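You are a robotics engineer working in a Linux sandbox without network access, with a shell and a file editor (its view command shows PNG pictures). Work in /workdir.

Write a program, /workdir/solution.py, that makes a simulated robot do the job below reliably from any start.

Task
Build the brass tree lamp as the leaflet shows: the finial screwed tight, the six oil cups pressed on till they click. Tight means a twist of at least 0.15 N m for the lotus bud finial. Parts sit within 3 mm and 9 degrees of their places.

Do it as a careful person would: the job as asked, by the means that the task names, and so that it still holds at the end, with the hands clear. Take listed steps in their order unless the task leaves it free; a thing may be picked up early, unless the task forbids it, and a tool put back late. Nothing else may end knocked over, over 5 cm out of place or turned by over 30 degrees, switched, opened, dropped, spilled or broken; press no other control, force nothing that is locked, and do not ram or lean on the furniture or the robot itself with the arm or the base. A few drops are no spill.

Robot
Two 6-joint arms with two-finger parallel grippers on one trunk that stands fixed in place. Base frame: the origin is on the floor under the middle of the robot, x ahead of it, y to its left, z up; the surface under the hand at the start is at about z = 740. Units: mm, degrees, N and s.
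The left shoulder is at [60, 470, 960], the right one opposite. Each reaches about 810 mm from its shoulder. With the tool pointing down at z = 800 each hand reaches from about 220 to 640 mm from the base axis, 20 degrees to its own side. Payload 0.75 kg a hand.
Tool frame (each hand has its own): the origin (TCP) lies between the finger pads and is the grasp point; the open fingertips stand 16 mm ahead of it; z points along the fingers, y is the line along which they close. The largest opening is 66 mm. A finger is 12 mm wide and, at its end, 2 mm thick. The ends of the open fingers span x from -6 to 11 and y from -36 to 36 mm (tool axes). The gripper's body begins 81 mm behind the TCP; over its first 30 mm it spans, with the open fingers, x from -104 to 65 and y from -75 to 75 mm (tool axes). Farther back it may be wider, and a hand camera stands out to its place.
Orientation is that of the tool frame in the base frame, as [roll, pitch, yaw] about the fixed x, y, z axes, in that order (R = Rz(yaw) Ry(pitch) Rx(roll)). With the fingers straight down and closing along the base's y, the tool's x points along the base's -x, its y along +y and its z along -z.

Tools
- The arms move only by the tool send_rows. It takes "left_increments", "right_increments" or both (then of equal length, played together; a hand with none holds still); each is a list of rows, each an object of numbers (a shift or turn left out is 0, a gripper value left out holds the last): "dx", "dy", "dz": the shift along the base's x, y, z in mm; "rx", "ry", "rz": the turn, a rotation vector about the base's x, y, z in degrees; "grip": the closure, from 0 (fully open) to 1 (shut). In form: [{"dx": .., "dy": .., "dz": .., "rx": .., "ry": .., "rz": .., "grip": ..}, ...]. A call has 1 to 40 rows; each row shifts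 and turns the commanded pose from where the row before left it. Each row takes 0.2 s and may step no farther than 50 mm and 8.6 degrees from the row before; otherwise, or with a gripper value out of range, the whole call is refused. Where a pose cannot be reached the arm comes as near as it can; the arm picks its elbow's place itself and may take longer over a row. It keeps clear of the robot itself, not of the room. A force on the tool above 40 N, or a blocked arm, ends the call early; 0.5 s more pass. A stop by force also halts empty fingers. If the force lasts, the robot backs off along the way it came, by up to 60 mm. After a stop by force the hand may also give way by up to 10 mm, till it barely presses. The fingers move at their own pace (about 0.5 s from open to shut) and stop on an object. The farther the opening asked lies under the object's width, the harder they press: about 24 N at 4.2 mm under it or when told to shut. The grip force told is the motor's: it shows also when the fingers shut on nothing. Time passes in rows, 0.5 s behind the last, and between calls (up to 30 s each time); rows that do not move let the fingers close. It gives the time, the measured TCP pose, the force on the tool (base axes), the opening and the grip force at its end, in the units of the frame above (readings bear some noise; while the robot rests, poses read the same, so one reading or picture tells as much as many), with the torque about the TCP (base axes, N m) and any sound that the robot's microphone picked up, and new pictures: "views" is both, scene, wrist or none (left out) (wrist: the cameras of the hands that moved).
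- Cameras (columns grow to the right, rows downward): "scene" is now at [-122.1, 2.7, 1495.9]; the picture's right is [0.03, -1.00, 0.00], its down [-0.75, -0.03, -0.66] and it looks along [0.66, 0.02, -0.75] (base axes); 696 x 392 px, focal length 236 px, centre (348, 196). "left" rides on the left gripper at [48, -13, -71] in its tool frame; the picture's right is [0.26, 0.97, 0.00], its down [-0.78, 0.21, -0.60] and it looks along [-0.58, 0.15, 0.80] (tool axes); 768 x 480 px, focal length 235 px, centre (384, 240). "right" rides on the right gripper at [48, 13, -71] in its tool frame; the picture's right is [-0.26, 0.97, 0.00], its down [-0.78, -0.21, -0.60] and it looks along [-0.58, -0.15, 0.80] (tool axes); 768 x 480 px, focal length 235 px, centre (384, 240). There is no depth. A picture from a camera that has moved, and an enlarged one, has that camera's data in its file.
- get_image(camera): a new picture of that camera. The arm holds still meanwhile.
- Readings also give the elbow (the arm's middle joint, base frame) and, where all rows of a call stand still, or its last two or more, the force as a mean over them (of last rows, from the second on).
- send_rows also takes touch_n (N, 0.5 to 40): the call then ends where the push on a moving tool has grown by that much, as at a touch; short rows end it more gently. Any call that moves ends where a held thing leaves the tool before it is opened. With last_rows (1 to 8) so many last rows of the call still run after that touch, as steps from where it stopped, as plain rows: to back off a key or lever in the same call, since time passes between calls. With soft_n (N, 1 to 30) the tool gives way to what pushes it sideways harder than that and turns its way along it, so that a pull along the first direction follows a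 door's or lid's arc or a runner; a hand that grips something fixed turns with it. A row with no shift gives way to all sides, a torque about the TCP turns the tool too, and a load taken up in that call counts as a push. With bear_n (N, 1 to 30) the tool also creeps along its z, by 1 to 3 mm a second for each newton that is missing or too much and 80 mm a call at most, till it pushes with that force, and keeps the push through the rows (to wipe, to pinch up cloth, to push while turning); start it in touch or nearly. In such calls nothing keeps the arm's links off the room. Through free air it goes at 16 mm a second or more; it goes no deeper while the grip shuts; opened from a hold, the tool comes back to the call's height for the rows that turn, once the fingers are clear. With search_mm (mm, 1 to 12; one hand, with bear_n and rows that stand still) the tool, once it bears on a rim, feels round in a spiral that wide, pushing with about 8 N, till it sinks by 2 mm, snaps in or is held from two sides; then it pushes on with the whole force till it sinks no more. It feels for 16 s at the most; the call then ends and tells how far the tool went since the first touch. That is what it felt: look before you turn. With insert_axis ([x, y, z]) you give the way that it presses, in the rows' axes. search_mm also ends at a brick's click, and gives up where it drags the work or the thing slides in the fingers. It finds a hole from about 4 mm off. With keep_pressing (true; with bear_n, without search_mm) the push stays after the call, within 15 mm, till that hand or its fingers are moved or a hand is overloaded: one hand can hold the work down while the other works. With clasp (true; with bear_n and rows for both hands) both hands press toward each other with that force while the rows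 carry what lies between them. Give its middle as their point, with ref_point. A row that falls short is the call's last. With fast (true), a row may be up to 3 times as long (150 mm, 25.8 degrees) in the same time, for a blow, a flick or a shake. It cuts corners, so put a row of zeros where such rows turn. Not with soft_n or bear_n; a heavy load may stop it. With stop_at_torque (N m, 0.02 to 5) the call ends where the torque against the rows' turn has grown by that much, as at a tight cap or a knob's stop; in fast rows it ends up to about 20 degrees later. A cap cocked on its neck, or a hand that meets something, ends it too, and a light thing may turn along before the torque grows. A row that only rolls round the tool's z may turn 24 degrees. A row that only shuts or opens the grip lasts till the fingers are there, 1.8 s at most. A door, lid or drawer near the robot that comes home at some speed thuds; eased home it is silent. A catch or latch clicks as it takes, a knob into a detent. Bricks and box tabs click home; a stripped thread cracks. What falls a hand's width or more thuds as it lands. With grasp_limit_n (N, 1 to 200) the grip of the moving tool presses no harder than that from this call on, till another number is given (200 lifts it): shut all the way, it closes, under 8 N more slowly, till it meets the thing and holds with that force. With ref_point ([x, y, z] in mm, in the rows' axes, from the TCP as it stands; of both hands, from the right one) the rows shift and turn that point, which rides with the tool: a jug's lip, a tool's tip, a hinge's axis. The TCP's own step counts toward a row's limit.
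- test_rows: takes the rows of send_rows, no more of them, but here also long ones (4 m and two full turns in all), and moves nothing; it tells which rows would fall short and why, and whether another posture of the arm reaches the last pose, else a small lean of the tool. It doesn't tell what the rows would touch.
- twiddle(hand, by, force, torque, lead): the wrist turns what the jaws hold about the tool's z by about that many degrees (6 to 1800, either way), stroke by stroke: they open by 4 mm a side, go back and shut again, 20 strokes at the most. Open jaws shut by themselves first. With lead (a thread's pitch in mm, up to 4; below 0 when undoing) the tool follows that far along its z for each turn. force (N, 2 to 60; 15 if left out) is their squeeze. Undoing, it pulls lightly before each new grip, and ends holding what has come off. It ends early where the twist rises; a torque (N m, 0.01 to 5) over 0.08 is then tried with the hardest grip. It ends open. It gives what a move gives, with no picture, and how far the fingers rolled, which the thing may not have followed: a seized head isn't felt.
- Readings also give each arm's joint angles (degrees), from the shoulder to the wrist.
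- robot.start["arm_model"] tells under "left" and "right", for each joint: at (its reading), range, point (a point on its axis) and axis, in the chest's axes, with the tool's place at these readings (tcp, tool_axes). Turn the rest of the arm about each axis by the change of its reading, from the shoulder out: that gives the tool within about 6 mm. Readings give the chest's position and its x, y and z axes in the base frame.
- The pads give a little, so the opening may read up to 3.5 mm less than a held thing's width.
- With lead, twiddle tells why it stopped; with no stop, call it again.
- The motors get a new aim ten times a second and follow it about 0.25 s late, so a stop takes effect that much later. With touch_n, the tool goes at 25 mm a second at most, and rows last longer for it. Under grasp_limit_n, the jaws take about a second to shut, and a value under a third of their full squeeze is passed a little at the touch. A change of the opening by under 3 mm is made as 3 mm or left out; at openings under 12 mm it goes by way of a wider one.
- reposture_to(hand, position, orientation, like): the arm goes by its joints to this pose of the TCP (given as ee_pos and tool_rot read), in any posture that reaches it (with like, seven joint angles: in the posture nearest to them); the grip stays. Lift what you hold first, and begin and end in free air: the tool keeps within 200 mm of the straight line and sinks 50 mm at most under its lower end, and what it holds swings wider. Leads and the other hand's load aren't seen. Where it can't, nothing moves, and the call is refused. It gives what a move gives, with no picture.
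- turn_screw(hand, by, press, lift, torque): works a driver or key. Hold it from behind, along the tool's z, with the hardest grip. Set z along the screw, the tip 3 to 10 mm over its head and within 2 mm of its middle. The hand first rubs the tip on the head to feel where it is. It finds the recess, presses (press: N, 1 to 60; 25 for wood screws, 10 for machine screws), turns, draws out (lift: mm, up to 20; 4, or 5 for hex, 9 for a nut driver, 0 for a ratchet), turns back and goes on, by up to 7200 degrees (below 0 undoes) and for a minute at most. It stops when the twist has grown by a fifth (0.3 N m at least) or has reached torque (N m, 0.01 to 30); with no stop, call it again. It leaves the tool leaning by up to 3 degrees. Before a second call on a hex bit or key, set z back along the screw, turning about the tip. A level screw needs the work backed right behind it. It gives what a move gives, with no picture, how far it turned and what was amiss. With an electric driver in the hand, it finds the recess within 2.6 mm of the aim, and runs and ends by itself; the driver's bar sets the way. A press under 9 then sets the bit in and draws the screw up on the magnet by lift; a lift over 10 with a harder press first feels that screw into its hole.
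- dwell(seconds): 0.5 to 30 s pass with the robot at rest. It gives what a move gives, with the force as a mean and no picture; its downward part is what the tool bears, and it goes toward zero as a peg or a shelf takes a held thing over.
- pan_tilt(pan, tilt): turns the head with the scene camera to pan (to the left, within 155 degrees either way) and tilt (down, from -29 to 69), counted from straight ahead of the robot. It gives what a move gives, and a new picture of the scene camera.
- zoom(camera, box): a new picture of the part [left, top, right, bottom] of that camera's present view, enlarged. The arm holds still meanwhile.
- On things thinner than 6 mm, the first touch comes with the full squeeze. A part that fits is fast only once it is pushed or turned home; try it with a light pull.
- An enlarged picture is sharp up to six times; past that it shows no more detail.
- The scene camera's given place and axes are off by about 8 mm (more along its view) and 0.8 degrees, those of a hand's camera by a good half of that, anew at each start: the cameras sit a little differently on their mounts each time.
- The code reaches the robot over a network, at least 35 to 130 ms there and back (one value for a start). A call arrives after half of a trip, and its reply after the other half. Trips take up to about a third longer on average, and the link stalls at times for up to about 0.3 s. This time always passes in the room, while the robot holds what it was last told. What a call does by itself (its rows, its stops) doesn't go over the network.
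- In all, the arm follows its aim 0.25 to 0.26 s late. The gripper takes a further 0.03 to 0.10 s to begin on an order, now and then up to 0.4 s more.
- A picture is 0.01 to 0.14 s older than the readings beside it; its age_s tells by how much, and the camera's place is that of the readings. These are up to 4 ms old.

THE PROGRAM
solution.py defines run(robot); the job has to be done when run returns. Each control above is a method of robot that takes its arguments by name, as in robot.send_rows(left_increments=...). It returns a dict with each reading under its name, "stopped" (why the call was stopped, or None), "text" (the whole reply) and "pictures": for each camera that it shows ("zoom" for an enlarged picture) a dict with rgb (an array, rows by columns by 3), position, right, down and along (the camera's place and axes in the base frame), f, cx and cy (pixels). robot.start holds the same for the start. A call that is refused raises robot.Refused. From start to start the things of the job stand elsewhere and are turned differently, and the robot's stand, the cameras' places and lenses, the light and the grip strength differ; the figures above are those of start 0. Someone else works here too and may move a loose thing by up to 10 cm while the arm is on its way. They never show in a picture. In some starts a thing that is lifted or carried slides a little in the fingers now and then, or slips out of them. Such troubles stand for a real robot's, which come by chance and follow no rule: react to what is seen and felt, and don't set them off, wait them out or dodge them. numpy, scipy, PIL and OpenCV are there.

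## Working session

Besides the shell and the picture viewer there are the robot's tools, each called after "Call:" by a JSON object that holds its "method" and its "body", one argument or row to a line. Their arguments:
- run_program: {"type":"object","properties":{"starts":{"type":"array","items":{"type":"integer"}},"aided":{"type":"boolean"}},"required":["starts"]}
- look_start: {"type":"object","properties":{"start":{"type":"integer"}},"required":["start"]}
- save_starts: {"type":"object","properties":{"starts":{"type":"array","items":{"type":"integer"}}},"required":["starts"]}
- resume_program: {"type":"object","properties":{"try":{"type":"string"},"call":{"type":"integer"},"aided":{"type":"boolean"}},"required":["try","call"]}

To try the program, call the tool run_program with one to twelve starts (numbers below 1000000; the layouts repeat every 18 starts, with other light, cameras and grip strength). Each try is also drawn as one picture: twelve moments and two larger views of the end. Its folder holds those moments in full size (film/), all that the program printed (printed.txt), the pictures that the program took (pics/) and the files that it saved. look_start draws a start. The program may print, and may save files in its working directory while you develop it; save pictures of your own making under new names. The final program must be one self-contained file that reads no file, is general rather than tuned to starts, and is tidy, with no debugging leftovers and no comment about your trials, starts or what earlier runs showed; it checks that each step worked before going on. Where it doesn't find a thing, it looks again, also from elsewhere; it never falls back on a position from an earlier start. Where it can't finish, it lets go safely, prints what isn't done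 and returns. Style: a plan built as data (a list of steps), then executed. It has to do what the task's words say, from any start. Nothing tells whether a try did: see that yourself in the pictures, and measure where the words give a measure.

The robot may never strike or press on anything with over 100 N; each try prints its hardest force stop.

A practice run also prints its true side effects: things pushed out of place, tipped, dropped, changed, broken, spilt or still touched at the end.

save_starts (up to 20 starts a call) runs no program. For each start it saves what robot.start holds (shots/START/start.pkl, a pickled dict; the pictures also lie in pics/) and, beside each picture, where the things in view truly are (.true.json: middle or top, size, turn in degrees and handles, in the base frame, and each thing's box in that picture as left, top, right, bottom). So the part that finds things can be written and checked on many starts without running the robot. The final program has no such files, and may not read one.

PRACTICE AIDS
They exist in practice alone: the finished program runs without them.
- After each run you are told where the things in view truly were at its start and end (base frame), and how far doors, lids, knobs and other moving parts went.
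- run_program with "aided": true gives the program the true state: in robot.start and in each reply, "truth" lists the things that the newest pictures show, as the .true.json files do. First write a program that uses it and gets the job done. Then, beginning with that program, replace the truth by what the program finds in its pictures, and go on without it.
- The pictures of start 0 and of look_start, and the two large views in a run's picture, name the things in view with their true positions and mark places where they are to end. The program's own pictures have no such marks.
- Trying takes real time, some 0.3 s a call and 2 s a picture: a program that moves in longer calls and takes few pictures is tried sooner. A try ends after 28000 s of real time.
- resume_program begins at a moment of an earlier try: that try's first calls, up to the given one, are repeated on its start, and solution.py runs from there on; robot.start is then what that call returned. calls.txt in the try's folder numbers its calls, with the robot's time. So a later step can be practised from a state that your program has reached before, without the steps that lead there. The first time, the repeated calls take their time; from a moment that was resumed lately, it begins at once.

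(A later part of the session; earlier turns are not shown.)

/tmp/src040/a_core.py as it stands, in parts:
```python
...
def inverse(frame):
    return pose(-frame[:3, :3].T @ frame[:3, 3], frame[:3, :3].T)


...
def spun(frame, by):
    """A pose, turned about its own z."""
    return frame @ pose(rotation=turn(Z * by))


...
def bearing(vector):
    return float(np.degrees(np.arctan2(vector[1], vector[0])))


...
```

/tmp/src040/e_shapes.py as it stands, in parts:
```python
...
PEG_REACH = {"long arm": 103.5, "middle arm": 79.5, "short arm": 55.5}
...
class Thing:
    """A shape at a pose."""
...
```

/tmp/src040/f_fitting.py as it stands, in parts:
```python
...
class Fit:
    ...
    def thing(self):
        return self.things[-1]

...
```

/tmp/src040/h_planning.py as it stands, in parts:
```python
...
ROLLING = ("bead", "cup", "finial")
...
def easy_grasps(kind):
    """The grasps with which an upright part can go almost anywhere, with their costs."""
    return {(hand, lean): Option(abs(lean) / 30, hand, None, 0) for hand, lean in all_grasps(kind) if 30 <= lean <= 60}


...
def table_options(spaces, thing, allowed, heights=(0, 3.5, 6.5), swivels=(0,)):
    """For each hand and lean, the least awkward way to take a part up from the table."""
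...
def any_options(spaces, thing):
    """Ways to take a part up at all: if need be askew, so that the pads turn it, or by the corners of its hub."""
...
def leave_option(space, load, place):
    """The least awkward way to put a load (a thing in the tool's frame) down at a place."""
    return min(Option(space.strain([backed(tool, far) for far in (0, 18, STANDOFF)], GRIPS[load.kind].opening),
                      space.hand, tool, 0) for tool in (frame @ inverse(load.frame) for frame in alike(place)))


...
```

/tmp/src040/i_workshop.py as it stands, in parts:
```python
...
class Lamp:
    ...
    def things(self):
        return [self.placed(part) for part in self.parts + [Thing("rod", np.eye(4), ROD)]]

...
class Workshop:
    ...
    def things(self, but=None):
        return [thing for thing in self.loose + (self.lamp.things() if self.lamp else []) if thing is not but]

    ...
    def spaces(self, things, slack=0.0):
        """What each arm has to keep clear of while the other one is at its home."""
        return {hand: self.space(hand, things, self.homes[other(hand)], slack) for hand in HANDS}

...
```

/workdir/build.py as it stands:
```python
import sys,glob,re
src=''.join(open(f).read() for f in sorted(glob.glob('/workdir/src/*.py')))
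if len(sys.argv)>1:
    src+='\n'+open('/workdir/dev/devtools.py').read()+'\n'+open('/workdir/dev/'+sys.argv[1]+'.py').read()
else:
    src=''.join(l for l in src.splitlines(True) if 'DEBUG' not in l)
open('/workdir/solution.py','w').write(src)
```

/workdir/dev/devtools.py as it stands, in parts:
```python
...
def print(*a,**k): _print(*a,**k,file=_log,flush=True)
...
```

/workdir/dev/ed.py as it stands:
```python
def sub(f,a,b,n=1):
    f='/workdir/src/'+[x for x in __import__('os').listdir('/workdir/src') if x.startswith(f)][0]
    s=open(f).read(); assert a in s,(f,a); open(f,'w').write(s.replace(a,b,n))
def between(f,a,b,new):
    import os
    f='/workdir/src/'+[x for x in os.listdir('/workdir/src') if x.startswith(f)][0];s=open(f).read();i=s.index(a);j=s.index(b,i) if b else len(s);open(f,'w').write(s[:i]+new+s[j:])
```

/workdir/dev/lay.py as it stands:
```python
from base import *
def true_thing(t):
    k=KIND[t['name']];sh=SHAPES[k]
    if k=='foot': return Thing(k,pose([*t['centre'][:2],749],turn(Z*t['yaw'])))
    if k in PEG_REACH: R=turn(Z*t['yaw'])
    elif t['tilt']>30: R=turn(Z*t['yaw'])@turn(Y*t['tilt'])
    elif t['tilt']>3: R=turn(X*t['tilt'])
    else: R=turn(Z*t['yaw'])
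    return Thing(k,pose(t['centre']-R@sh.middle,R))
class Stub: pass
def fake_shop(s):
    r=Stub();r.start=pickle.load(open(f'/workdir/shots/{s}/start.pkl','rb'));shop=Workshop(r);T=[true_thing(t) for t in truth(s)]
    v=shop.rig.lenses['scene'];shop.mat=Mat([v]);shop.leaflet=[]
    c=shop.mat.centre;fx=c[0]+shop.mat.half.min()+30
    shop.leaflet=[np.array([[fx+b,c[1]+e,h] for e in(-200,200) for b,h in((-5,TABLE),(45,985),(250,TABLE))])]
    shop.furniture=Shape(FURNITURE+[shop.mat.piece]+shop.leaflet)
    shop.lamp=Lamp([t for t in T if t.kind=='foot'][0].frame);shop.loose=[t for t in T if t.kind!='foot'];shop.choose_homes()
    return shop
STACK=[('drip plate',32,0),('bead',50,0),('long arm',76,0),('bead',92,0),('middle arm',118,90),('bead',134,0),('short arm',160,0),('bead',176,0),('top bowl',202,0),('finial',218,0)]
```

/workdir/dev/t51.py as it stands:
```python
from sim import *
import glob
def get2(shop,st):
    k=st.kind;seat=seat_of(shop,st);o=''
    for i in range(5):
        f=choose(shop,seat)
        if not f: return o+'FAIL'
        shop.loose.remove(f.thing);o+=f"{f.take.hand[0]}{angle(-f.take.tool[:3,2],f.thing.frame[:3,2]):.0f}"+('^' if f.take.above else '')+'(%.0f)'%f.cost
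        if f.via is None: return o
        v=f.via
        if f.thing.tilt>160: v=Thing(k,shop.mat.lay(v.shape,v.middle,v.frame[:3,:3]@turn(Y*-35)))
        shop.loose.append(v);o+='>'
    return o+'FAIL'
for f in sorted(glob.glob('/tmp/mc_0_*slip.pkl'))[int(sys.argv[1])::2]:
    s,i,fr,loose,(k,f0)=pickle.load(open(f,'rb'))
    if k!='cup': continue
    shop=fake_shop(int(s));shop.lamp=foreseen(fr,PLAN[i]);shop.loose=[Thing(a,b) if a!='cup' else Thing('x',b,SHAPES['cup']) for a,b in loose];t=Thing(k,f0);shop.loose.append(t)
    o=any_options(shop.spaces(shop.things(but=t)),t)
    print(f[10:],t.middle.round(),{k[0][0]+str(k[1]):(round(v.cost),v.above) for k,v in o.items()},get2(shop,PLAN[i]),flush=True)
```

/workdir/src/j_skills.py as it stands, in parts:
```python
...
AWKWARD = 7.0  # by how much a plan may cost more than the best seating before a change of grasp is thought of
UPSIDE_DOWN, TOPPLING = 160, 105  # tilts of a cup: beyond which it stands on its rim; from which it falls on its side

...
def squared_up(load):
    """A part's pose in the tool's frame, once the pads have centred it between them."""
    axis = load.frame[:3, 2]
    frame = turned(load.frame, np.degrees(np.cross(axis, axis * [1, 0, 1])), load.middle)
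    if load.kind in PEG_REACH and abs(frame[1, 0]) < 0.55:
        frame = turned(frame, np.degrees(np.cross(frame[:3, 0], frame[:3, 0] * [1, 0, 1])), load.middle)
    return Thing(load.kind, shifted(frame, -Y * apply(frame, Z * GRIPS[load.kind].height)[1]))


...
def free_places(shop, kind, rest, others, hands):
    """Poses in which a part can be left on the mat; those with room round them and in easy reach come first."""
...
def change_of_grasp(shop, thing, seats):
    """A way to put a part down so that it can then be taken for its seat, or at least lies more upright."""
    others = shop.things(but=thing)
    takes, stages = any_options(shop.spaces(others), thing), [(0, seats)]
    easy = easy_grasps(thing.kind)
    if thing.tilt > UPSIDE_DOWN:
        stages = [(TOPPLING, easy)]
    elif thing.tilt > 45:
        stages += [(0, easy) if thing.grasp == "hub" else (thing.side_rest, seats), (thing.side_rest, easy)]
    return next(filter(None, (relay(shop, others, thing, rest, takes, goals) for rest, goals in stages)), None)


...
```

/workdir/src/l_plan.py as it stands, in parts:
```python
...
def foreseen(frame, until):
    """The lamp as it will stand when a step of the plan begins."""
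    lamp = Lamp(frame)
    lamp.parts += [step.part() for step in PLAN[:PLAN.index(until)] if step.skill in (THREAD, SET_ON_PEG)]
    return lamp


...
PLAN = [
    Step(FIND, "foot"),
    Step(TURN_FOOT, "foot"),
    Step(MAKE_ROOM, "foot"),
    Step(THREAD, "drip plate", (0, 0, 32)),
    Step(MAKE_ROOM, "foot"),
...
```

```bash
cd /workdir/dev; export OMP_NUM_THREADS=1; python3 - <<'E'
from ed import *
sub('j','160, 105','160, 110')
sub('j','''    easy = easy_grasps(thing.kind)
    if thing.tilt > UPSIDE_DOWN:
        stages = [(TOPPLING, easy)]
    elif thing.tilt > 45:
''','''    if thing.tilt > UPSIDE_DOWN:
        stages = [(TOPPLING, takes)]
    elif thing.tilt > 45:
        easy = easy_grasps(thing.kind)
''')
E
sed -i 's/Y\*-35/Y*-40/' t51.py; cd ..; python3 build.py exp7; cd dev; (python3 t51.py 0 > /tmp/a0 2>&1 & python3 t51.py 1 > /tmp/a1 2>&1; wait); cat /tmp/a0 /tmp/a1
```

```text
0_15_slip.pkl [ 242. -115.  754.] {'r140': (6, 6.5)} FAIL
0_21_slip.pkl [ 340. -283.  754.] {'r140': (6, 6.5)} FAIL
11_17_slip.pkl [ 297. -254.  763.] {'r130': (8, 6.5), 'r140': (6, 6.5)} FAIL
12_15_slip.pkl [ 330. -413.  763.] {'r130': (8, 6.5), 'r140': (6, 6.5)} FAIL
13_19_slip.pkl [ 355. -229.  763.] {'r130': (8, 6.5), 'r140': (6, 6.5)} r140^(16)>r70(3)
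15_19_slip.pkl [ 535. -320.  763.] {'r130': (8, 6.5), 'r140': (6, 6.5)} FAIL
16_19_slip.pkl [ 588. -270.  763.] {'r130': (8, 6.5), 'r140': (6, 6.5)} r140^(17)>r70(3)
1_15_slip.pkl [ 582. -330.  763.] {'r130': (8, 6.5), 'r140': (6, 6.5)} FAIL
3_19_slip.pkl [343. 214. 763.] {'l140': (6, 6.5)} l140^(17)>l90(7)>r70(3)
4_17_slip.pkl [259.  88. 754.] {'l140': (6, 6.5)} l140^(16)>l60(3)
4_23_slip.pkl [ 639. -246.  754.] {'r140': (6, 6.5)} FAIL
5_23_slip.pkl [ 439. -416.  754.] {'r140': (6, 6.5)} FAIL
7_15_slip.pkl [ 296. -119.  763.] {'l140': (8, 6.5), 'r140': (6, 6.5)} r140^(16)>r80(7)>l40(3)
8_19_slip.pkl [ 411. -207.  763.] {'r130': (8, 6.5), 'r140': (6, 6.5)} r140^(17)>r70(3)
9_15_slip.pkl [ 333. -436.  763.] {'r130': (8, 6.5), 'r140': (6, 6.5)} FAIL
0_19_slip.pkl [ 316. -199.  763.] {'r130': (8, 6.5), 'r140': (6, 6.5)} FAIL
10_19_slip.pkl [ 481. -387.  763.] {'r130': (8, 6.5), 'r140': (6, 6.5)} FAIL
11_19_slip.pkl [ 476. -398.  754.] {'r140': (6, 6.5)} FAIL
12_21_slip.pkl [ 332. -380.  763.] {'r130': (8, 6.5), 'r140': (6, 6.5)} FAIL
15_15_slip.pkl [ 411. -434.  754.] {'r140': (6, 6.5)} r140^(16)>r70(3)
15_23_slip.pkl [ 460. -329.  763.] {'r130': (8, 6.5), 'r140': (6, 6.5)} r140^(17)>r60(7)>l30(2)
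16_15_slip.pkl [ 488. -271.  763.] {'r130': (8, 6.5), 'r140': (6, 6.5)} FAIL
16_23_slip.pkl [ 675. -283.  754.] {'r140': (6, 6.5)} r140^(18)>r60(8)>l60(4)
2_17_slip.pkl [ 342. -181.  763.] {'r130': (8, 6.5), 'r140': (6, 6.5)} FAIL
3_15_slip.pkl [363. 227. 763.] {'l140': (6, 6.5)} FAIL
3_21_slip.pkl [ 318. -213.  763.] {'r140': (6, 6.5)} FAIL
4_19_slip.pkl [256.  45. 754.] {'l140': (6, 6.5), 'r140': (6, 6.5)} l140^(17)>l90(6)>r30(3)
5_15_slip.pkl [ 457. -448.  754.] {'r140': (6, 6.5)} FAIL
6_19_slip.pkl [317.  89. 763.] {'l140': (6, 6.5), 'r140': (6, 6.5)} FAIL
8_15_slip.pkl [ 312. -441.  754.] {'r140': (6, 6.5)} FAIL
8_21_slip.pkl [ 468. -357.  763.] {'r130': (8, 6.5), 'r140': (6, 6.5)} FAIL
9_19_slip.pkl [ 314. -292.  763.] {'r140': (6, 6.5)} FAIL
```

```bash
cd /workdir/dev; export OMP_NUM_THREADS=1; cat > t52.py <<'E'
from sim import *
for f in ['0_19','10_19','3_15','8_21']:
  s,i,fr,loose,(k,f0)=pickle.load(open(f'/tmp/mc_0_{f}_slip.pkl','rb'))
  shop=fake_shop(int(s));shop.lamp=foreseen(fr,PLAN[i]);shop.loose=[Thing(a,b) for a,b in loose];t=Thing(k,f0)
  sp=shop.spaces(shop.things());o=any_options(sp,t)
  for key in o:
    load=squared_up(Thing('cup',inverse(o[key].tool)@t.frame));print(f,key,load.frame[:3,2].round(2),load.frame[:3,3].round(1))
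  for rest in (110,):
    n=Counter()
    for place in islice(free_places(shop,'cup',rest,shop.things(),[min(o.values()).hand]),60):
      for key in o:
        load=squared_up(Thing('cup',inverse(o[key].tool)@t.frame))
        n[key]+=int(leave_option(sp[key[0]],load,place).cost<np.inf)
      for key in table_options(sp,place,o,[0]): n['get',key[1]]+=1
    print(rest,dict(n))
E
python3 t52.py
```

```text
0_19 ('right', 130) [-0.77  0.    0.64] [15.6  0.  -3.6]
0_19 ('right', 140) [-0.64  0.    0.77] [13.6  0.  -5.6]
110 {('right', 130): 0, ('right', 140): 0, ('get', 130): 50, ('get', 140): 38}
10_19 ('right', 130) [-0.77  0.    0.64] [15.6  0.  -3.6]
10_19 ('right', 140) [-0.64  0.    0.77] [13.6  0.  -5.6]
110 {('right', 130): 0, ('right', 140): 0, ('get', 130): 52, ('get', 140): 38}
3_15 ('left', 140) [-0.64  0.    0.77] [13.6 -0.  -5.6]
110 {('left', 140): 0, ('get', 140): 41}
8_21 ('right', 130) [-0.77  0.    0.64] [15.6  0.  -3.6]
8_21 ('right', 140) [-0.64  0.    0.77] [13.6 -0.  -5.6]
110 {('right', 130): 0, ('right', 140): 0, ('get', 130): 51, ('get', 140): 41}
```

```bash
cd /workdir/dev; export OMP_NUM_THREADS=1; grep -n "def spun" -A4 ../src/a_core.py; python3 - <<'E'
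from ed import *
sub('j','''    if load.kind in PEG_REACH and abs(frame[1, 0]) < 0.55:
''','''    if load.kind in ROLLING:
        frame = spun(frame, bearing(frame[1, :3]) - 90)
    elif load.kind in PEG_REACH and abs(frame[1, 0]) < 0.55:
''')
E
cd ..; python3 build.py exp7; cd dev; (python3 t51.py 0 > /tmp/a0 2>&1 & python3 t51.py 1 > /tmp/a1 2>&1; wait); cat /tmp/a0 /tmp/a1
```

```text
51:def spun(frame, by):
52-    """A pose, turned about its own z."""
53-    return frame @ pose(rotation=turn(Z * by))
54-
55-
0_15_slip.pkl [ 242. -115.  754.] {'r140': (6, 6.5)} r140^(16)>r60(7)>l10(4)
0_21_slip.pkl [ 340. -283.  754.] {'r140': (6, 6.5)} r140^(16)>r60(3)
11_17_slip.pkl [ 297. -254.  763.] {'r130': (8, 6.5), 'r140': (6, 6.5)} r140^(16)>r40(7)>l20(3)
12_15_slip.pkl [ 330. -413.  763.] {'r130': (8, 6.5), 'r140': (6, 6.5)} r140^(16)>r70(3)
13_19_slip.pkl [ 355. -229.  763.] {'r130': (8, 6.5), 'r140': (6, 6.5)} r140^(16)>r70(3)
15_19_slip.pkl [ 535. -320.  763.] {'r130': (8, 6.5), 'r140': (6, 6.5)} r140^(16)>r70(3)
16_19_slip.pkl [ 588. -270.  763.] {'r130': (8, 6.5), 'r140': (6, 6.5)} r140^(16)>r70(3)
1_15_slip.pkl [ 582. -330.  763.] {'r130': (8, 6.5), 'r140': (6, 6.5)} r140^(16)>r120(9)>l80(4)
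3_19_slip.pkl [343. 214. 763.] {'l140': (6, 6.5)} l140^(16)>l90(7)>r70(3)
4_17_slip.pkl [259.  88. 754.] {'l140': (6, 6.5)} l140^(16)>l60(3)
4_23_slip.pkl [ 639. -246.  754.] {'r140': (6, 6.5)} r140^(17)>r60(6)>l20(2)
5_23_slip.pkl [ 439. -416.  754.] {'r140': (6, 6.5)} r140^(16)>r60(6)>l30(2)
7_15_slip.pkl [ 296. -119.  763.] {'l140': (8, 6.5), 'r140': (6, 6.5)} r140^(16)>r80(7)>l40(3)
8_19_slip.pkl [ 411. -207.  763.] {'r130': (8, 6.5), 'r140': (6, 6.5)} r140^(16)>r70(3)
9_15_slip.pkl [ 333. -436.  763.] {'r130': (8, 6.5), 'r140': (6, 6.5)} r140^(16)>r60(3)
0_19_slip.pkl [ 316. -199.  763.] {'r130': (8, 6.5), 'r140': (6, 6.5)} r140^(16)>r60(3)
10_19_slip.pkl [ 481. -387.  763.] {'r130': (8, 6.5), 'r140': (6, 6.5)} r140^(16)>r60(3)
11_19_slip.pkl [ 476. -398.  754.] {'r140': (6, 6.5)} r140^(16)>r70(4)
12_21_slip.pkl [ 332. -380.  763.] {'r130': (8, 6.5), 'r140': (6, 6.5)} r140^(16)>r60(3)
15_15_slip.pkl [ 411. -434.  754.] {'r140': (6, 6.5)} r140^(16)>r70(3)
15_23_slip.pkl [ 460. -329.  763.] {'r130': (8, 6.5), 'r140': (6, 6.5)} r140^(16)>r60(6)>l30(2)
16_15_slip.pkl [ 488. -271.  763.] {'r130': (8, 6.5), 'r140': (6, 6.5)} r140^(16)>r60(3)
16_23_slip.pkl [ 675. -283.  754.] {'r140': (6, 6.5)} r140^(17)>r60(8)>l60(4)
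2_17_slip.pkl [ 342. -181.  763.] {'r130': (8, 6.5), 'r140': (6, 6.5)} r140^(16)>r60(6)>l20(2)
3_15_slip.pkl [363. 227. 763.] {'l140': (6, 6.5)} l140^(16)>l80(4)
3_21_slip.pkl [ 318. -213.  763.] {'r140': (6, 6.5)} r140^(16)>r60(3)
4_19_slip.pkl [256.  45. 754.] {'l140': (6, 6.5), 'r140': (6, 6.5)} l140^(16)>l90(6)>r30(3)
5_15_slip.pkl [ 457. -448.  754.] {'r140': (6, 6.5)} r140^(16)>r70(3)
6_19_slip.pkl [317.  89. 763.] {'l140': (6, 6.5), 'r140': (6, 6.5)} l140^(16)>r100(5)
8_15_slip.pkl [ 312. -441.  754.] {'r140': (6, 6.5)} r140^(16)>r70(3)
8_21_slip.pkl [ 468. -357.  763.] {'r130': (8, 6.5), 'r140': (6, 6.5)} r140^(16)>r70(3)
9_19_slip.pkl [ 314. -292.  763.] {'r140': (6, 6.5)} r140^(16)>r50(3)
```

```bash
cd /workdir; cat src/a_core.py src/b_views.py src/c_calibration.py; sed -n 1,150p src/f_fitting.py
```

```text
from collections import Counter, namedtuple
from contextlib import contextmanager
from functools import cached_property, lru_cache, partial
from itertools import islice, product, starmap

import cv2
import numpy as np
from scipy.linalg import block_diag
from scipy.sparse.csgraph import dijkstra
from scipy.spatial import ConvexHull, KDTree
from scipy.spatial.transform import Rotation

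HANDS = ("left", "right")
SIDE = {"left": 1, "right": -1}
X, Y, Z = np.eye(3)


class Trouble(Exception):
    """A step did not work out."""


SETBACKS = (Trouble, ValueError, LookupError, cv2.error)  # the others come where nothing is left to fit or choose


# ---------------------------------------------------------------- poses
# A pose is a 4 x 4 matrix; lengths are in mm and angles in degrees.

def pose(position=(0, 0, 0), rotation=np.eye(3)):
    result = np.eye(4)
    result[:3, :3], result[:3, 3] = rotation, position
    return result


def inverse(frame):
    return pose(-frame[:3, :3].T @ frame[:3, 3], frame[:3, :3].T)


def apply(frame, points):
    return np.asarray(points, float) @ frame[:3, :3].T + frame[:3, 3]


def shifted(frame, by):
    return pose(frame[:3, 3] + by, frame[:3, :3])


def turned(frame, rotation_vector, about):
    rotation = turn(rotation_vector)
    return pose(about + rotation @ (frame[:3, 3] - about), rotation @ frame[:3, :3])


def spun(frame, by):
    """A pose, turned about its own z."""
    return frame @ pose(rotation=turn(Z * by))


def turn(rotation_vector):
    return cv2.Rodrigues(np.radians(np.asarray(rotation_vector, float)))[0]


def turn_between(start, end):
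    """The rotation vector, in base axes, that takes one pose's axes to the other's."""
    return Rotation.from_matrix(end[:3, :3] @ start[:3, :3].T).as_rotvec(degrees=True)


def length(vector):
    return float(np.linalg.norm(vector))


def unit(vectors):
    return vectors / np.maximum(np.linalg.norm(vectors, axis=-1, keepdims=True), 1e-12)


def angle(first, second):
    return float(np.degrees(np.arccos(np.clip(unit(first) @ unit(second), -1, 1))))


def bearing(vector):
    return float(np.degrees(np.arctan2(vector[1], vector[0])))


def heading(azimuth):
    return turn(Z * azimuth)[:, 0]


def wrap(degrees, period=360):
    return (degrees + period / 2) % period - period / 2


def between(start, end, count):
    """Poses on the straight way from start (left out) to end."""
    shift, rotation = end[:3, 3] - start[:3, 3], turn_between(start, end)
    return [pose(start[:3, 3] + shift * part, turn(rotation * part) @ start[:3, :3])
            for part in np.arange(1, count + 1) / count]


def tool_axes(azimuth, lean):
    """Fingers that lean from straight down toward the azimuth, with the hand camera beneath."""
    return turn(Z * azimuth) @ turn(-Y * lean) @ np.diag([-1.0, 1.0, -1.0])


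# ---------------------------------------------------------------- kinematics

UPPER_ARM, FOREARM, HAND = np.array([60.0, 0.0, 300.0]), 300.0, 199.75
WRIST_TO_TOOL = np.array([[0, 0, 1.0], [0, 1, 0], [-1, 0, 0]])


class Chain:
    """Kinematics of one arm; every joint counts about the +z, +y or +x of its link."""

    def __init__(self, hand, start):
        model = start["arm_model"][hand]
        self.shoulder = np.round(np.add(start["chest position"], model["point"][1]))
        self.signs = np.array([-1, 1, 1, -1, 1, -1.0]) if hand == "left" else np.ones(6)
        self.low, self.high = np.sort(np.delete(model["range"], 2, 0) * self.signs[:, None]).T

    def links(self, q):
        """Elbow point, wrist point and tool pose."""
        base = turn(Z * q[0])
        elbow = self.shoulder + base @ turn(Y * q[1]) @ UPPER_ARM
        forearm = base @ turn(Y * (q[1] + q[2] - 90))
        wrist = elbow + forearm[:, 0] * FOREARM
        flange = forearm @ turn(X * q[3]) @ turn(Y * q[4]) @ turn(X * q[5])
        return elbow, wrist, pose(wrist + flange[:, 0] * HAND, flange @ WRIST_TO_TOOL)

    def forward(self, q):
        return self.links(q)[2]

    def solutions(self, tool):
        """The two elbow-up postures for a tool pose; where it is too far off, the arm stretches toward it."""
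        flange = tool[:3, :3] @ WRIST_TO_TOOL.T
        wrist = tool[:3, 3] - flange[:, 0] * HAND - self.shoulder
        out, span, upper = np.hypot(*wrist[:2]), length(wrist), length(UPPER_ARM)
        cosine = (upper ** 2 + span ** 2 - FOREARM ** 2) / (2 * upper * span)
        rise = np.arctan2(wrist[2], out) + np.arccos(np.clip(cosine, -1, 0.9995))
        droop = -np.degrees(np.arctan2(wrist[2] - upper * np.sin(rise), out - upper * np.cos(rise)))
        shoulder = 90 - np.degrees(rise + np.arctan2(UPPER_ARM[0], UPPER_ARM[2]))
        arm = [bearing(wrist), shoulder, droop + 90 - shoulder]
        rest = (turn(Z * arm[0]) @ turn(Y * droop)).T @ flange
        roll, twist = bearing([-rest[2, 0], rest[1, 0]]), bearing([rest[0, 2], rest[0, 1]])
        bend = angle(rest[:, 0], X)
        return [np.array(arm + [roll, bend, twist]),
                np.array(arm + [wrap(roll + 180), -bend, wrap(twist + 180)])]

    def nearest(self, tool, q):
        return min(self.solutions(tool), key=lambda other: np.abs(other - q).sum())

    def refined(self, q, tool):
        """Joint readings, with their rounding evened out by the reading of the tool's pose."""
        def miss(joints):
            here = self.forward(joints)
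            return np.concatenate([(tool - here)[:3, 3] / 0.1, turn_between(here, tool) / 0.05])

        slopes = np.column_stack([miss(q) - miss(q + 0.01 * one) for one in np.eye(6)]) / 0.01
        return q + np.linalg.solve(slopes.T @ slopes + np.eye(6) / 0.05 ** 2, slopes.T @ miss(q))

    def spare(self, q):
        """By how much joint angles keep off the limits, the stretched elbow and the wrist's dead point."""
        return min((q - self.low).min() - 8, (self.high - q).min() - 8, q[4] - 17, 108 - q[4], q[2] - 22)

    def posture(self, tool, slack):
        q = self.solutions(tool)[0]
        return q if self.spare(q) > -slack else None


# ---------------------------------------------------------------- pictures

TABLE, MAT = 740.0, 749.0
TABLE_AREA = np.array([[220.0, -620.0], [800.0, 620.0]])


class View:
    """A picture with the camera's pose as read (given) and as calibrated (frame)."""

    def __init__(self, camera, picture, gains, q=None):
        self.camera, self.q, self.robot = camera, q, []
        self.rgb = cv2.transform(np.ascontiguousarray(picture["rgb"], np.uint8), np.diag(gains))
        self.size = np.array(self.rgb.shape[1::-1])
        self.focal, self.centre = picture["f"], np.array([picture["cx"], picture["cy"]])
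        axes = np.column_stack([picture["right"], picture["down"], picture["along"]])
        self.given = self.frame = pose(picture["position"], Rotation.from_matrix(axes).as_matrix())

    @property
    def eye(self):
        return self.frame[:3, 3]

    @cached_property
    def brass(self):
        return np.uint8(255 * brassiness(smooth(self.rgb, 0.7)))

    @cached_property
    def shade(self):
        return np.uint8(60 * np.log(smooth(self.rgb[..., 1], 0.7) / 15 + 1))

    def shows(self, point, radius):
        depth = self.depth(point)
        return depth > 25 and bool(self.inside(self.project(point), -0.5 * radius * self.focal / depth))

    def hides(self, point):
        """Whether the robot stands between the camera and a point."""
        ray = np.linspace(self.eye + 15 * unit(point - self.eye), point, 120)
        return any(body.shape.distances(apply(inverse(body.frame), ray)).min() < 0 for body in self.robot)

    def depth(self, points):
        return (points - self.eye) @ self.frame[:3, 2]

    def project(self, points):
        local = (points - self.eye) @ self.frame[:3, :3]
        return local[..., :2] / np.maximum(local[..., 2:], 1.0) * self.focal + self.centre

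    def rays(self, pixels):
        flat = (pixels - self.centre) / self.focal
        return flat @ self.frame[:3, :2].T + self.frame[:3, 2]

    def hit(self, pixels, height):
        """Where the rays through these pixels meet a level plane."""
        rays = self.rays(pixels)
        return self.eye + rays * ((height - self.eye[2]) / rays[..., 2])[..., None]

    def inside(self, pixels, margin=0):
        return np.all((pixels >= margin) & (pixels <= self.size - margin), axis=-1)

    def sample(self, image, pixels):
        spots = (pixels - 0.5).astype(np.float32)
        return cv2.remap(image, spots[..., 0], spots[..., 1], cv2.INTER_LINEAR)


def smooth(image, sigma):
    return cv2.GaussianBlur(image.astype(np.float32), (0, 0), sigma)


def table_points(step, height):
    rows, columns = np.indices(((TABLE_AREA[1] - TABLE_AREA[0]) / step).astype(int))
    return np.dstack([TABLE_AREA[0, 0] + rows * step, TABLE_AREA[0, 1] + columns * step,
                      np.full(rows.shape, height)])


def top_view(views, points, coarsest):
    """Colours of the table at a grid of points, blended from the views that show them sharply enough."""
    step = length(points[0, 1, :2] - points[0, 0, :2])
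    total, weight = np.zeros(points.shape, np.float32), np.zeros(points.shape[:2], np.float32)
    for view in views:
        pixels = view.project(points)
        offset = points - view.eye
        grain = np.linalg.norm(offset, axis=-1) * view.depth(points) / -offset[..., 2] / view.focal
        good = view.inside(pixels, 2) & (grain > 0) & (grain < coarsest)
        if good.any():
            blur = max(0.3, 0.4 * step / np.median(grain[good]))
            colours = view.sample(smooth(view.rgb, blur), pixels)
            fade = good * np.minimum(pixels, view.size - pixels).min(axis=-1).astype(np.float32)
            total += colours * fade[..., None]
            weight += fade
    return total / np.maximum(weight, 1e-6)[..., None]


def tints(rgb):
    """Logarithms of red over green and of blue over green."""
    logs = np.log(rgb.astype(np.float32) + 2)
    return logs[..., 0] - logs[..., 1], logs[..., 2] - logs[..., 1]


def white_balance(pictures):
    """Gains that give the felt of the mat the same colour in every camera."""
    pixels = np.concatenate([cv2.blur(rgb, (3, 3))[::3, ::3].reshape(-1, 3) for rgb in pictures])
    red, blue = tints(pixels)
    felt = (red < -0.2) & (blue > -0.6) & (pixels[:, 1] > 35)
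    if felt.sum() < 100:
        return np.ones(3, np.float32)
    return np.exp([-0.4 - np.median(red[felt]), 0, -0.32 - np.median(blue[felt])]).astype(np.float32)


def felt_and_wood(rgb):
    red, blue = tints(rgb)
    plain = (blue > -0.62) & (rgb[..., 1] > 20)
    return plain & (red < -0.22), plain & (red > 0.17) & (red > -0.65 * blue)


def grown(mask, pixels):
    size = 2 * int(round(pixels)) + 1
    return cv2.dilate(mask.astype(np.uint8), cv2.getStructuringElement(cv2.MORPH_ELLIPSE, (size, size))) > 0


# ---------------------------------------------------------------- calibration
# The joints read a little off and the cameras sit a little off their mounts. Both are found by
# laying the hand cameras' pictures of the table over those of the scene camera.

JOINT_DOUBT = np.array([1.0, 0.5, 0.5, 3.0, 3.0, 3.0])
MOUNT_DOUBT = np.array([5.0, 5.0, 7.0, 0.6, 0.6, 0.6])
MATCH_LEVELS = (  # mm a pixel, pixels a patch, pixels searched, what is compared
    (6.0, 24, 12, "colour"), (4.0, 24, 5, "colour"), (2.5, 24, 3, "colour"),
    (1.5, 28, 4, "grain"), (1.2, 32, 2, "grain"))


def nudge(values):
    return pose(values[:3], turn(values[3:]))


def match_image(rgb, kind, allowed):
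    """What is compared in a top view, without its slow changes, and where that is valid."""
    felt, wood = felt_and_wood(rgb)
    if kind == "colour":
        red, blue = tints(rgb)
        valid, image = ~grown((np.abs(red) < 0.17) & (blue > -0.25), 1), felt
    else:
        valid, image = allowed & ~grown(~cv2.medianBlur(np.uint8(felt | wood), 3).astype(bool), 4), \
            np.log(rgb.sum(axis=-1) + 10)
    fine, coarse = [smooth(image * valid, sigma) / (smooth(valid, sigma) + 1e-4) for sigma in (0.9, 4)]
    return (fine - coarse) * valid, valid


def patch_shifts(image, valid, reference, reference_valid, patch, reach):
    """For patches of a top view: their middle, their shift to the reference, and its weight."""
    usable = valid & ~grown(~reference_valid, min(reach, 2))
    image = image * usable
    share = cv2.blur(usable.astype(np.float32), (patch, patch), anchor=(0, 0))
    energy = image ** 2
    for row in range(reach, image.shape[0] - patch - reach, patch * 2 // 3):
        for column in range(reach, image.shape[1] - patch - reach, patch * 2 // 3):
            window = np.s_[row:row + patch, column:column + patch]
            if share[row, column] < 0.4 or energy[window].mean() < 1e-5:
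                continue
            around = reference[row - reach:row + patch + reach, column - reach:column + patch + reach]
            norm = cv2.matchTemplate(around ** 2, usable[window].astype(np.float32), cv2.TM_CCORR)
            score = cv2.matchTemplate(around, image[window], cv2.TM_CCORR)
            score /= np.sqrt(np.maximum(norm, 1e-4) * energy[window].sum())
            i, j = np.unravel_index(score.argmax(), score.shape)
            if score[i, j] < 0.6 or not (0 < i < 2 * reach and 0 < j < 2 * reach):
                continue
            s = score[i - 1:i + 2, j - 1:j + 2].astype(float)
            cross = (s[0, 2] + s[2, 0] - s[0, 0] - s[2, 2]) / 4
            sharp, axes = np.linalg.eigh([[2 * s[1, 1] - s[0, 1] - s[2, 1], cross],
                                          [cross, 2 * s[1, 1] - s[1, 0] - s[1, 2]]])
            slope = np.array([s[2, 1] - s[0, 1], s[1, 2] - s[1, 0]]) / 2
            shift = np.array([i, j]) - reach + axes @ (slope @ axes / np.maximum(sharp, 0.02))
            weight = np.sqrt(np.maximum(sharp - 0.02, 0) * 30 / (1.1 - s[1, 1]))[:, None] * axes.T
            middle = np.indices((patch, patch)).reshape(2, -1) @ energy[window].ravel() / energy[window].sum()
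            yield (middle + [row, column]).round().astype(int), shift, weight


class Calibration:
    """Offsets of the joints and of the three cameras."""

    def __init__(self, chains):
        self.chains = chains
        self.joints = {hand: np.zeros(6) for hand in HANDS}
        self.mounts = {camera: np.zeros(6) for camera in HANDS + ("scene",)}

    def tool(self, hand, q):
        """The tool's true pose at these joint readings."""
        return self.chains[hand].forward(q + self.joints[hand])

    def correct(self, view):
        view.frame = view.given @ nudge(self.mounts[view.camera])
        if view.camera in HANDS:
            view.tool = self.tool(view.camera, view.q)
            view.frame = view.tool @ inverse(self.chains[view.camera].forward(view.q)) @ view.frame
        return view

    def fit(self, scene_views, hand_views):
        """Returns, for each hand, how many of its pictures agree closely with the scene camera's."""
        for step, patch, reach, kind in MATCH_LEVELS:
            points = table_points(step, MAT)
            allowed = np.ones(points.shape[:2], bool)
            if kind == "grain":
                mat = cv2.fillConvexPoly(np.zeros(allowed.shape, np.uint8), cv2.boxPoints(
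                    mat_box(top_view(scene_views, points, 4 * step))).round().astype(int), 1) > 0
                points[..., 2] = np.where(mat, MAT, TABLE)
                allowed = ~(grown(mat, 12 / step) & grown(~mat, 6 / step))
            reference = match_image(top_view(scene_views, points, 4 * step), kind, allowed)
            matches = []
            for view in hand_views:
                image = match_image(top_view([view], points, 2.2 * step), kind, allowed)
                found = list(patch_shifts(*image, *reference, patch, reach))
                if found:
                    cells, shifts, weights = map(np.array, zip(*found))
                    spots = points[cells[:, 0], cells[:, 1]]
                    there = spots + np.pad(shifts * step, ((0, 0), (0, 1)))
                    matches.append((view, view.project(spots), scene_views[0].project(there),
                                    spots[:, 2], weights / step))
            misses = self.solve(scene_views[0], matches, kind == "grain")
            for view in scene_views + hand_views:
                self.correct(view)
            if DEBUG: print(step,kind,[len(m) for m in misses],np.median(np.concatenate(misses)),np.mean(np.concatenate(misses)<2),*self.joints.values(),*self.mounts.values(),sep='\n  ' if DEBUG>1 else ' ')
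        return {hand: sum(match[0].camera == hand and (miss < 2).sum() >= 5
                          for match, miss in zip(matches, misses)) for hand in HANDS}

    def solve(self, scene, matches, fine):
        unknowns = list(self.joints.values()) + list(self.mounts.values())
        doubt = np.concatenate([JOINT_DOUBT] * 2 + [MOUNT_DOUBT] * 2 + [MOUNT_DOUBT * 1.5])

        def misses(values):
            for unknown, six in zip(unknowns, values.reshape(-1, 6)):
                unknown[:] = six
            self.correct(scene)
            return [np.einsum("nij,nj->ni", weights, (self.correct(view).hit(pixels, heights)
                                                      - scene.hit(scene_pixels, heights))[:, :2])
                    for view, pixels, scene_pixels, heights, weights in matches]

        values = np.concatenate(unknowns)
        for tolerance in (30, 15, 8, 5, 3, 2, 2) if not fine else (5, 3, 2, 2):
            miss = np.concatenate(misses(values))
            slopes = np.dstack([np.concatenate(misses(values + 0.01 * one)) - miss
                                for one in np.eye(len(values))]) / 0.01
            trust = (0.3 if fine else 0.03) / (1 + (miss ** 2).sum(axis=1) / tolerance ** 2) ** 2
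            normal = np.einsum("n,nia,nib->ab", trust, slopes, slopes, optimize=True) + np.diag(doubt ** -2)
            pull = np.einsum("n,nia,ni->a", trust, slopes, miss, optimize=True) + values / doubt ** 2
            values = values - np.linalg.solve(normal, pull)
        return [np.linalg.norm(miss, axis=1) for miss in misses(values)]


def mat_box(top):
    """The rectangle round the felt in a top view."""
    felt = cv2.morphologyEx(np.uint8(felt_and_wood(top)[0]), cv2.MORPH_OPEN, np.ones((5, 5)))
    _, labels, stats, _ = cv2.connectedComponentsWithStats(felt)
    areas = stats[1:, cv2.CC_STAT_AREA]
    return cv2.minAreaRect(cv2.findNonZero(np.uint8(np.isin(labels, 1 + np.flatnonzero(areas > 0.03 * areas.sum())))))
DEBUG=0


# ---------------------------------------------------------------- fitting shapes to pictures

def brassiness(rgb):
    """From 0 for felt, wood and grey to 1 for brass."""
    red, green, blue = np.moveaxis(rgb, -1, 0)
    yellow = (0.74 * green - 0.076 * red - blue) / (0.16 * green + 5)
    glint = np.minimum((green - 185) / 25, (np.minimum(red, green) - blue - 22) / 15)
    glare = (green - 222) / 14
    return np.clip(np.maximum.reduce([yellow, glint, glare]), 0, 1).astype(np.float32)


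def hulls(thing, view, nearer_than=np.inf, higher_than=0):
    """The outline of each piece in a view, as points in space and as pixels."""
    corners = thing.corners()
    pixels, depths, first = view.project(corners), view.depth(corners), 0
    for piece in thing.shape.pieces:
        span = np.s_[first:first + len(piece)]
        first += len(piece)
        if 3 < depths[span].min() < nearer_than and corners[span, 2].max() > higher_than:
            order = cv2.convexHull(pixels[span].astype(np.float32), returnPoints=False)[:, 0]
            yield corners[span][order], pixels[span][order]


def fill(mask, polygons):
    for polygon in polygons:
        cv2.fillConvexPoly(mask, np.clip((polygon - 0.5) * 8, -1e6, 1e6).round().astype(np.int32), 1, shift=3)
    return mask


def cover(view, things, *limits):
    mask = np.zeros(view.rgb.shape[:2], np.uint8)
    return fill(mask, (pixels for thing in things for _, pixels in hulls(thing, view, *limits)))


HIDDEN, BACKED, CLEAR = range(3)


def sight(view, thing, others):
    """For each pixel, whether a thing would be hidden there, backed by other brass, or in the clear."""
    depth, underside = view.depth(thing.middle), min(thing.corners()[:, 2].min() + 3, view.eye[2])
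    before = cover(view, others, depth + 0.4 * thing.shape.radius, underside) | cover(view, view.robot, depth + 5)
    return cv2.erode(np.where(before, np.uint8(HIDDEN), CLEAR - cover(view, others)),
                     np.ones((2 * int(1.5 * view.focal / depth) + 3,) * 2, np.uint8))


def outline(thing, view, sights, least):
    """Points along the visible silhouette, their outward directions in the picture, and how they are seen."""
    scale = view.focal / view.depth(thing.middle)
    spacing = max(2.0, scale * (0.7 + thing.shape.radius / 50))
    pieces, points, normals = list(hulls(thing, view)), [np.zeros((0, 3))], [np.zeros((0, 2))]
    for corners, pixels in pieces:
        sides = np.roll(pixels, -1, axis=0) - pixels
        marks = np.concatenate([[0], np.cumsum(np.linalg.norm(sides, axis=1))])
        places = np.interp(np.arange(spacing / 2, marks[-1], spacing), marks, np.arange(len(marks)))
        side, share = places.astype(int), places[:, None] % 1
        points.append(corners[side] * (1 - share) + np.roll(corners, -1, axis=0)[side] * share)
        normals.append(unit(sides[side, ::-1] * [1, -1]))
    points, normals = np.concatenate(points), np.concatenate(normals)
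    outside = view.project(points) + normals * max(1.5, 0.6 * scale)
    columns, rows = np.clip(outside, 0, view.size - 1).astype(int).T
    body = fill(np.zeros_like(sights), (pixels for _, pixels in pieces))
    keep = view.inside(outside, 3 * scale + 1) & (body[rows, columns] == 0) & (sights[rows, columns] >= least)
    return points[keep], normals[keep], sights[rows, columns][keep]


def edge_offsets(view, points, normals, backed, reach):
    """How far outward (mm) the edge lies at each point of an outline, and whether there is one at all.

    The edge is where the brass ends, or before other brass where the shade changes."""
    scale = view.focal / view.depth(points)[:, None]
    step = max(0.7 / scale.mean(), reach / 12)
    offsets = np.arange(-int(reach / step) - 4, int(reach / step) + 5) * step
    pixels = view.project(points)[:, None] + normals[:, None] * (offsets * scale)[..., None]
    level = np.where(backed[:, None], view.sample(view.shade, pixels) / 25, view.sample(view.brass, pixels) / 255)
    drop = (level[:, :-4] + level[:, 1:-3] - level[:, 3:-1] - level[:, 4:]) / 2
    drop[backed] = np.sqrt(0.3 * np.abs(drop[backed]))
    best = 1 + (drop * np.exp(-0.5 * (offsets[2:-2] / reach) ** 2))[:, 1:-1].argmax(axis=1)
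    before, at, after = (drop[np.arange(len(best)), best + shift] for shift in (-1, 0, 1))
    between_samples = np.clip((after - before) / np.maximum(2 * (2 * at - before - after), 1e-3), -0.5, 0.5)
    return offsets[2:-2][best] + between_samples * step, at > 0.3


def edge_slopes(view, points, normals, middle):
    """How each outline point moves outward with a shift (mm) or a turn (degrees) about the middle."""
    flat = (view.project(points) - view.centre) / view.focal
    outward = np.column_stack([normals, -(flat * normals).sum(axis=1)]) @ view.frame[:3, :3].T
    return np.column_stack([outward, np.radians(np.cross(points - middle, outward))])


def doubt(shifts, turns, axes=np.eye(3)):
    """The covariance of a pose that may be off by so much along and about three axes."""
    return block_diag(*[axes @ np.diag(np.square(three, dtype=float)) @ axes.T for three in (shifts, turns)])


def view_doubt(view, point):
    """How far (mm) a calibrated view may show a point off its place."""
    return 0.2 + 0.002 * length(point - view.eye)


class Fit:
    """The poses of things, refined together on the edges of their silhouettes in several views.

    Each view may shift as a whole, so how the things stand to each other comes out best."""

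    def __init__(self, guesses, views, others, reaches=(5, 3, 2, 1.2), marks=None, least=CLEAR):
        """guesses: (thing, how far its pose may be off, see doubt); least: how well an edge has to be seen;
        marks: for some views, a point on the first thing's axis and where it is seen."""
        starts, self.views, self.least = [thing for thing, _ in guesses], views, least
        self.things = [Thing(thing.kind, thing.frame, thing.shape) for thing in starts]
        self.sights = {(part, index): sight(view, thing, others + starts[:part] + starts[part + 1:])
                       for part, thing in enumerate(starts) for index, view in enumerate(views)
                       if view.shows(thing.middle, thing.shape.radius)}
        self.posed = 6 * len(starts)
        self.covariance = block_diag(*[spread for _, spread in guesses],
                                     *[view_doubt(view, starts[-1].middle) ** 2 * np.eye(2) for view in views])
        prior, self.values = np.linalg.inv(self.covariance), np.zeros(len(self.covariance))
        self.found, self.sought = np.zeros((2, len(starts)))
        marked = [self.marked(index, *marks[view]) for index, view in enumerate(views) if view in (marks or {})]
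        for reach in reaches:
            self.sought[:] = 0
            blocks = marked + [block for key in self.sights for block in self.edges(*key, reach)]
            if not blocks:
                return
            slope, offset, grain, owner = map(np.concatenate, zip(*blocks))
            for tolerance in (reach, reach / 2, reach / 3, reach / 3):
                miss = (offset - slope @ self.values) / np.maximum(tolerance, grain)
                trust = 0.3 / grain ** 2 / (1 + miss ** 2 * (owner >= 0)) ** 2
                self.covariance = np.linalg.inv((slope.T * trust) @ slope + prior)
                self.values = self.covariance @ (slope.T * trust) @ offset
            for thing, start, six in zip(self.things, starts, self.values[:self.posed].reshape(-1, 6)):
                thing.frame = shifted(turned(start.frame, six[3:], start.middle), six[:3])
            agreement = np.exp(-0.5 * ((offset - slope @ self.values) / (1.3 * grain)) ** 2)
            self.found = np.array([agreement[owner == part].sum() for part in range(len(starts))])

    def slopes(self, part, index, points, normals):
        slope = np.zeros((len(points), len(self.values)))
        slope[:, 6 * part:6 * part + 6] = edge_slopes(self.views[index], points, normals, self.things[part].middle)
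        slope[:, self.posed + 2 * index:self.posed + 2 * index + 2] = normals
        return slope

    def marked(self, index, point, seen):
        view = self.views[index]
        along = unit(view.project(point + Z) - view.project(point))
        normal = np.array([along[1], -along[0]])
        offset = (view.project(seen) - view.project(point)) @ normal * view.depth(point) / view.focal
        return self.slopes(0, index, point[None], normal[None]), [offset], [0.06], [-1]

    def edges(self, part, index, reach):
```

```bash
cd /workdir; cat dev/devtools.py; cat dev/fy.py
```

```text
import sys,os,pickle,time,json,traceback
sys.path.insert(0,'/workdir/dev')
from proxy import Proxy
np.set_printoptions(precision=2,suppress=True,linewidth=200)
START=int(os.getcwd().split('start')[-1].split('_')[0])
_log=open('log.txt','w');_print=print
def print(*a,**k): _print(*a,**k,file=_log,flush=True)
def cached_rig(robot):
    rig=Rig(Proxy(robot));rig.calibration.joints,rig.calibration.mounts=pickle.load(open(f'/workdir/runs/007_start{START}/cal.pkl','rb'));return rig
def snap(rig,name,view,**kw):
    if view is not None: pickle.dump(dict({k:x for k,x in view.__dict__.items() if k not in('robot','brass')},qs={h:rig.joints(h) for h in HANDS},tools={h:rig.tool(h) for h in HANDS},widths={h:rig.arms[h].width for h in HANDS},**kw),open(f'v_{name}.pkl','wb'))
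    else: print('no view',name)
    return view
def go(rig,pace=1,**goals):
    r=rig.play({h:rig.sweep(h,[rig.arms[h].chain.solutions(t)[0] for t in (T if isinstance(T,list) else [T])],pace) for h,T in goals.items()})
    if r['stopped']: print('STOPPED',r['stopped'])
    return r
def P(x,y,z,az,lean,roll=0): return pose([x,y,z],tool_axes(az,lean)@turn(Z*roll))
def true_things():
    T={}
    for c in ['scene','left','right']:
        for t in json.load(open(f'/workdir/shots/{START%18}/pics/000_{c}.true.json'))['things']: T[(t['name'],tuple(t['centre']))]=t
    return list(T.values())
def tell(rig,*names):
    r=rig.call('get_image',camera='scene');T=r.get('truth') or []
    if isinstance(T,dict): T=T.get('things') or T.get('scene') or T
    out=[t for t in T if any(n in t['name'] for n in names)]
    print('  truth',[(t['name'][-9:],t['centre'],t['yaw'],t['tilt']) for t in out if 'foot' in t['name'] or t['centre'][2]>770]);return out
def brief(r): return {k:v for k,v in r.items() if k not in('pictures','text','truth') and not any(s in k for s in('joint','elbow','chest','head','ee_pos','tool_rot','time_s')) and v is not None}
def qs(rig,h,T): return rig.arms[h].chain.solutions(T)[0].round()
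def where(rig,name,near):
    T=[t for t in rig.call('get_image',camera='scene')['truth'] if name in t['name']];return min(T,key=lambda t:length(np.subtract(t['centre'],near)))
DEBUG=1
def dump(shop,name='shop'):
    r=shop.rig.robot;shop.rig.robot=None
    class Pk(pickle.Pickler):
        def persistent_id(s,o):
            if isinstance(o,type) and o.__module__==Shape.__module__: return 'c:'+o.__name__
            if isinstance(o,Shape):
                for k,v in SHAPES.items():
                    if v is o: return 's:'+k
    with open(name+'.pkl','wb') as f: Pk(f).dump(shop)
    shop.rig.robot=r
def undump(fn):
    class U(pickle.Unpickler):
        def persistent_load(s,p): return globals()[p[2:]] if p[0]=='c' else SHAPES[p[2:]]
    return U(open(fn,'rb')).load()
def resume(robot):
    rs=open('/workdir/dev/resume.txt').read().split()
    shop=undump(f'/workdir/runs/{rs[0]}/shop{rs[1]}.pkl');shop.rig.robot=Proxy(robot);shop.rig.robot._n=shop.n
    for a in shop.rig.arms.values(): a.command=a.q-a.sag_and_friction(a.q)[0]
    return shop
def save_shop(shop,name): shop.n=shop.rig.robot._n;dump(shop,f'shop{name}');print('SAVED',name,'call',shop.n,'cpu',round(time.process_time()))
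def fin(rig,name='finial',extra=''):
    r=rig.call('get_image',camera='scene');T=r.get('truth') or []
    print('  truth',[{k:v for k,v in t.items() if k not in('size','box','name','foot_top_z')} for t in T if (name in t['name'] and t['centre'][2]>800) or 'foot' in t['name']],extra)
def cupt(rig,near,extra):
    T=rig.call('get_image',camera='scene').get('truth') or []
    c=[t for t in T if 'cup' in t['name'] and length(np.subtract(t['centre'],near))<50];f=[t for t in T if 'foot' in t['name']]
    print('  T',[(t['centre'],t['tilt']) for t in c+f],extra)
import re,sys
for run in sys.argv[1:]:
    out=[];last=None
    for l in open(f'/workdir/runs/{run}/log.txt'):
        if l.startswith('  truth [{'):
            y=[float(v) for v in re.findall(r"'yaw': (-?[\d.]+)",l)];c=re.findall(r"'centre': \[([^\]]*)\]",l);ex=l.split('}]')[1].replace('np.float64','').replace('array','')
            f=ex.replace('(','').replace(')','').split(',')
            if len(y)<2: out.append('?');continue
            rel=y[1]-y[0];d='' if last is None else '%d'%-((rel-last+60+120)%360-180);last=rel
            out.append(f"{'F' if '200' in f[1] else 'n' if 'None' in f[1] else 'l'}{d}"+(f"({float(f[3]):.2f},z{c[1].split()[-1][:3]},f{y[0]:.0f})" if '200' in f[1] else ''))
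    print(run,' '.join(out[1:]))
```

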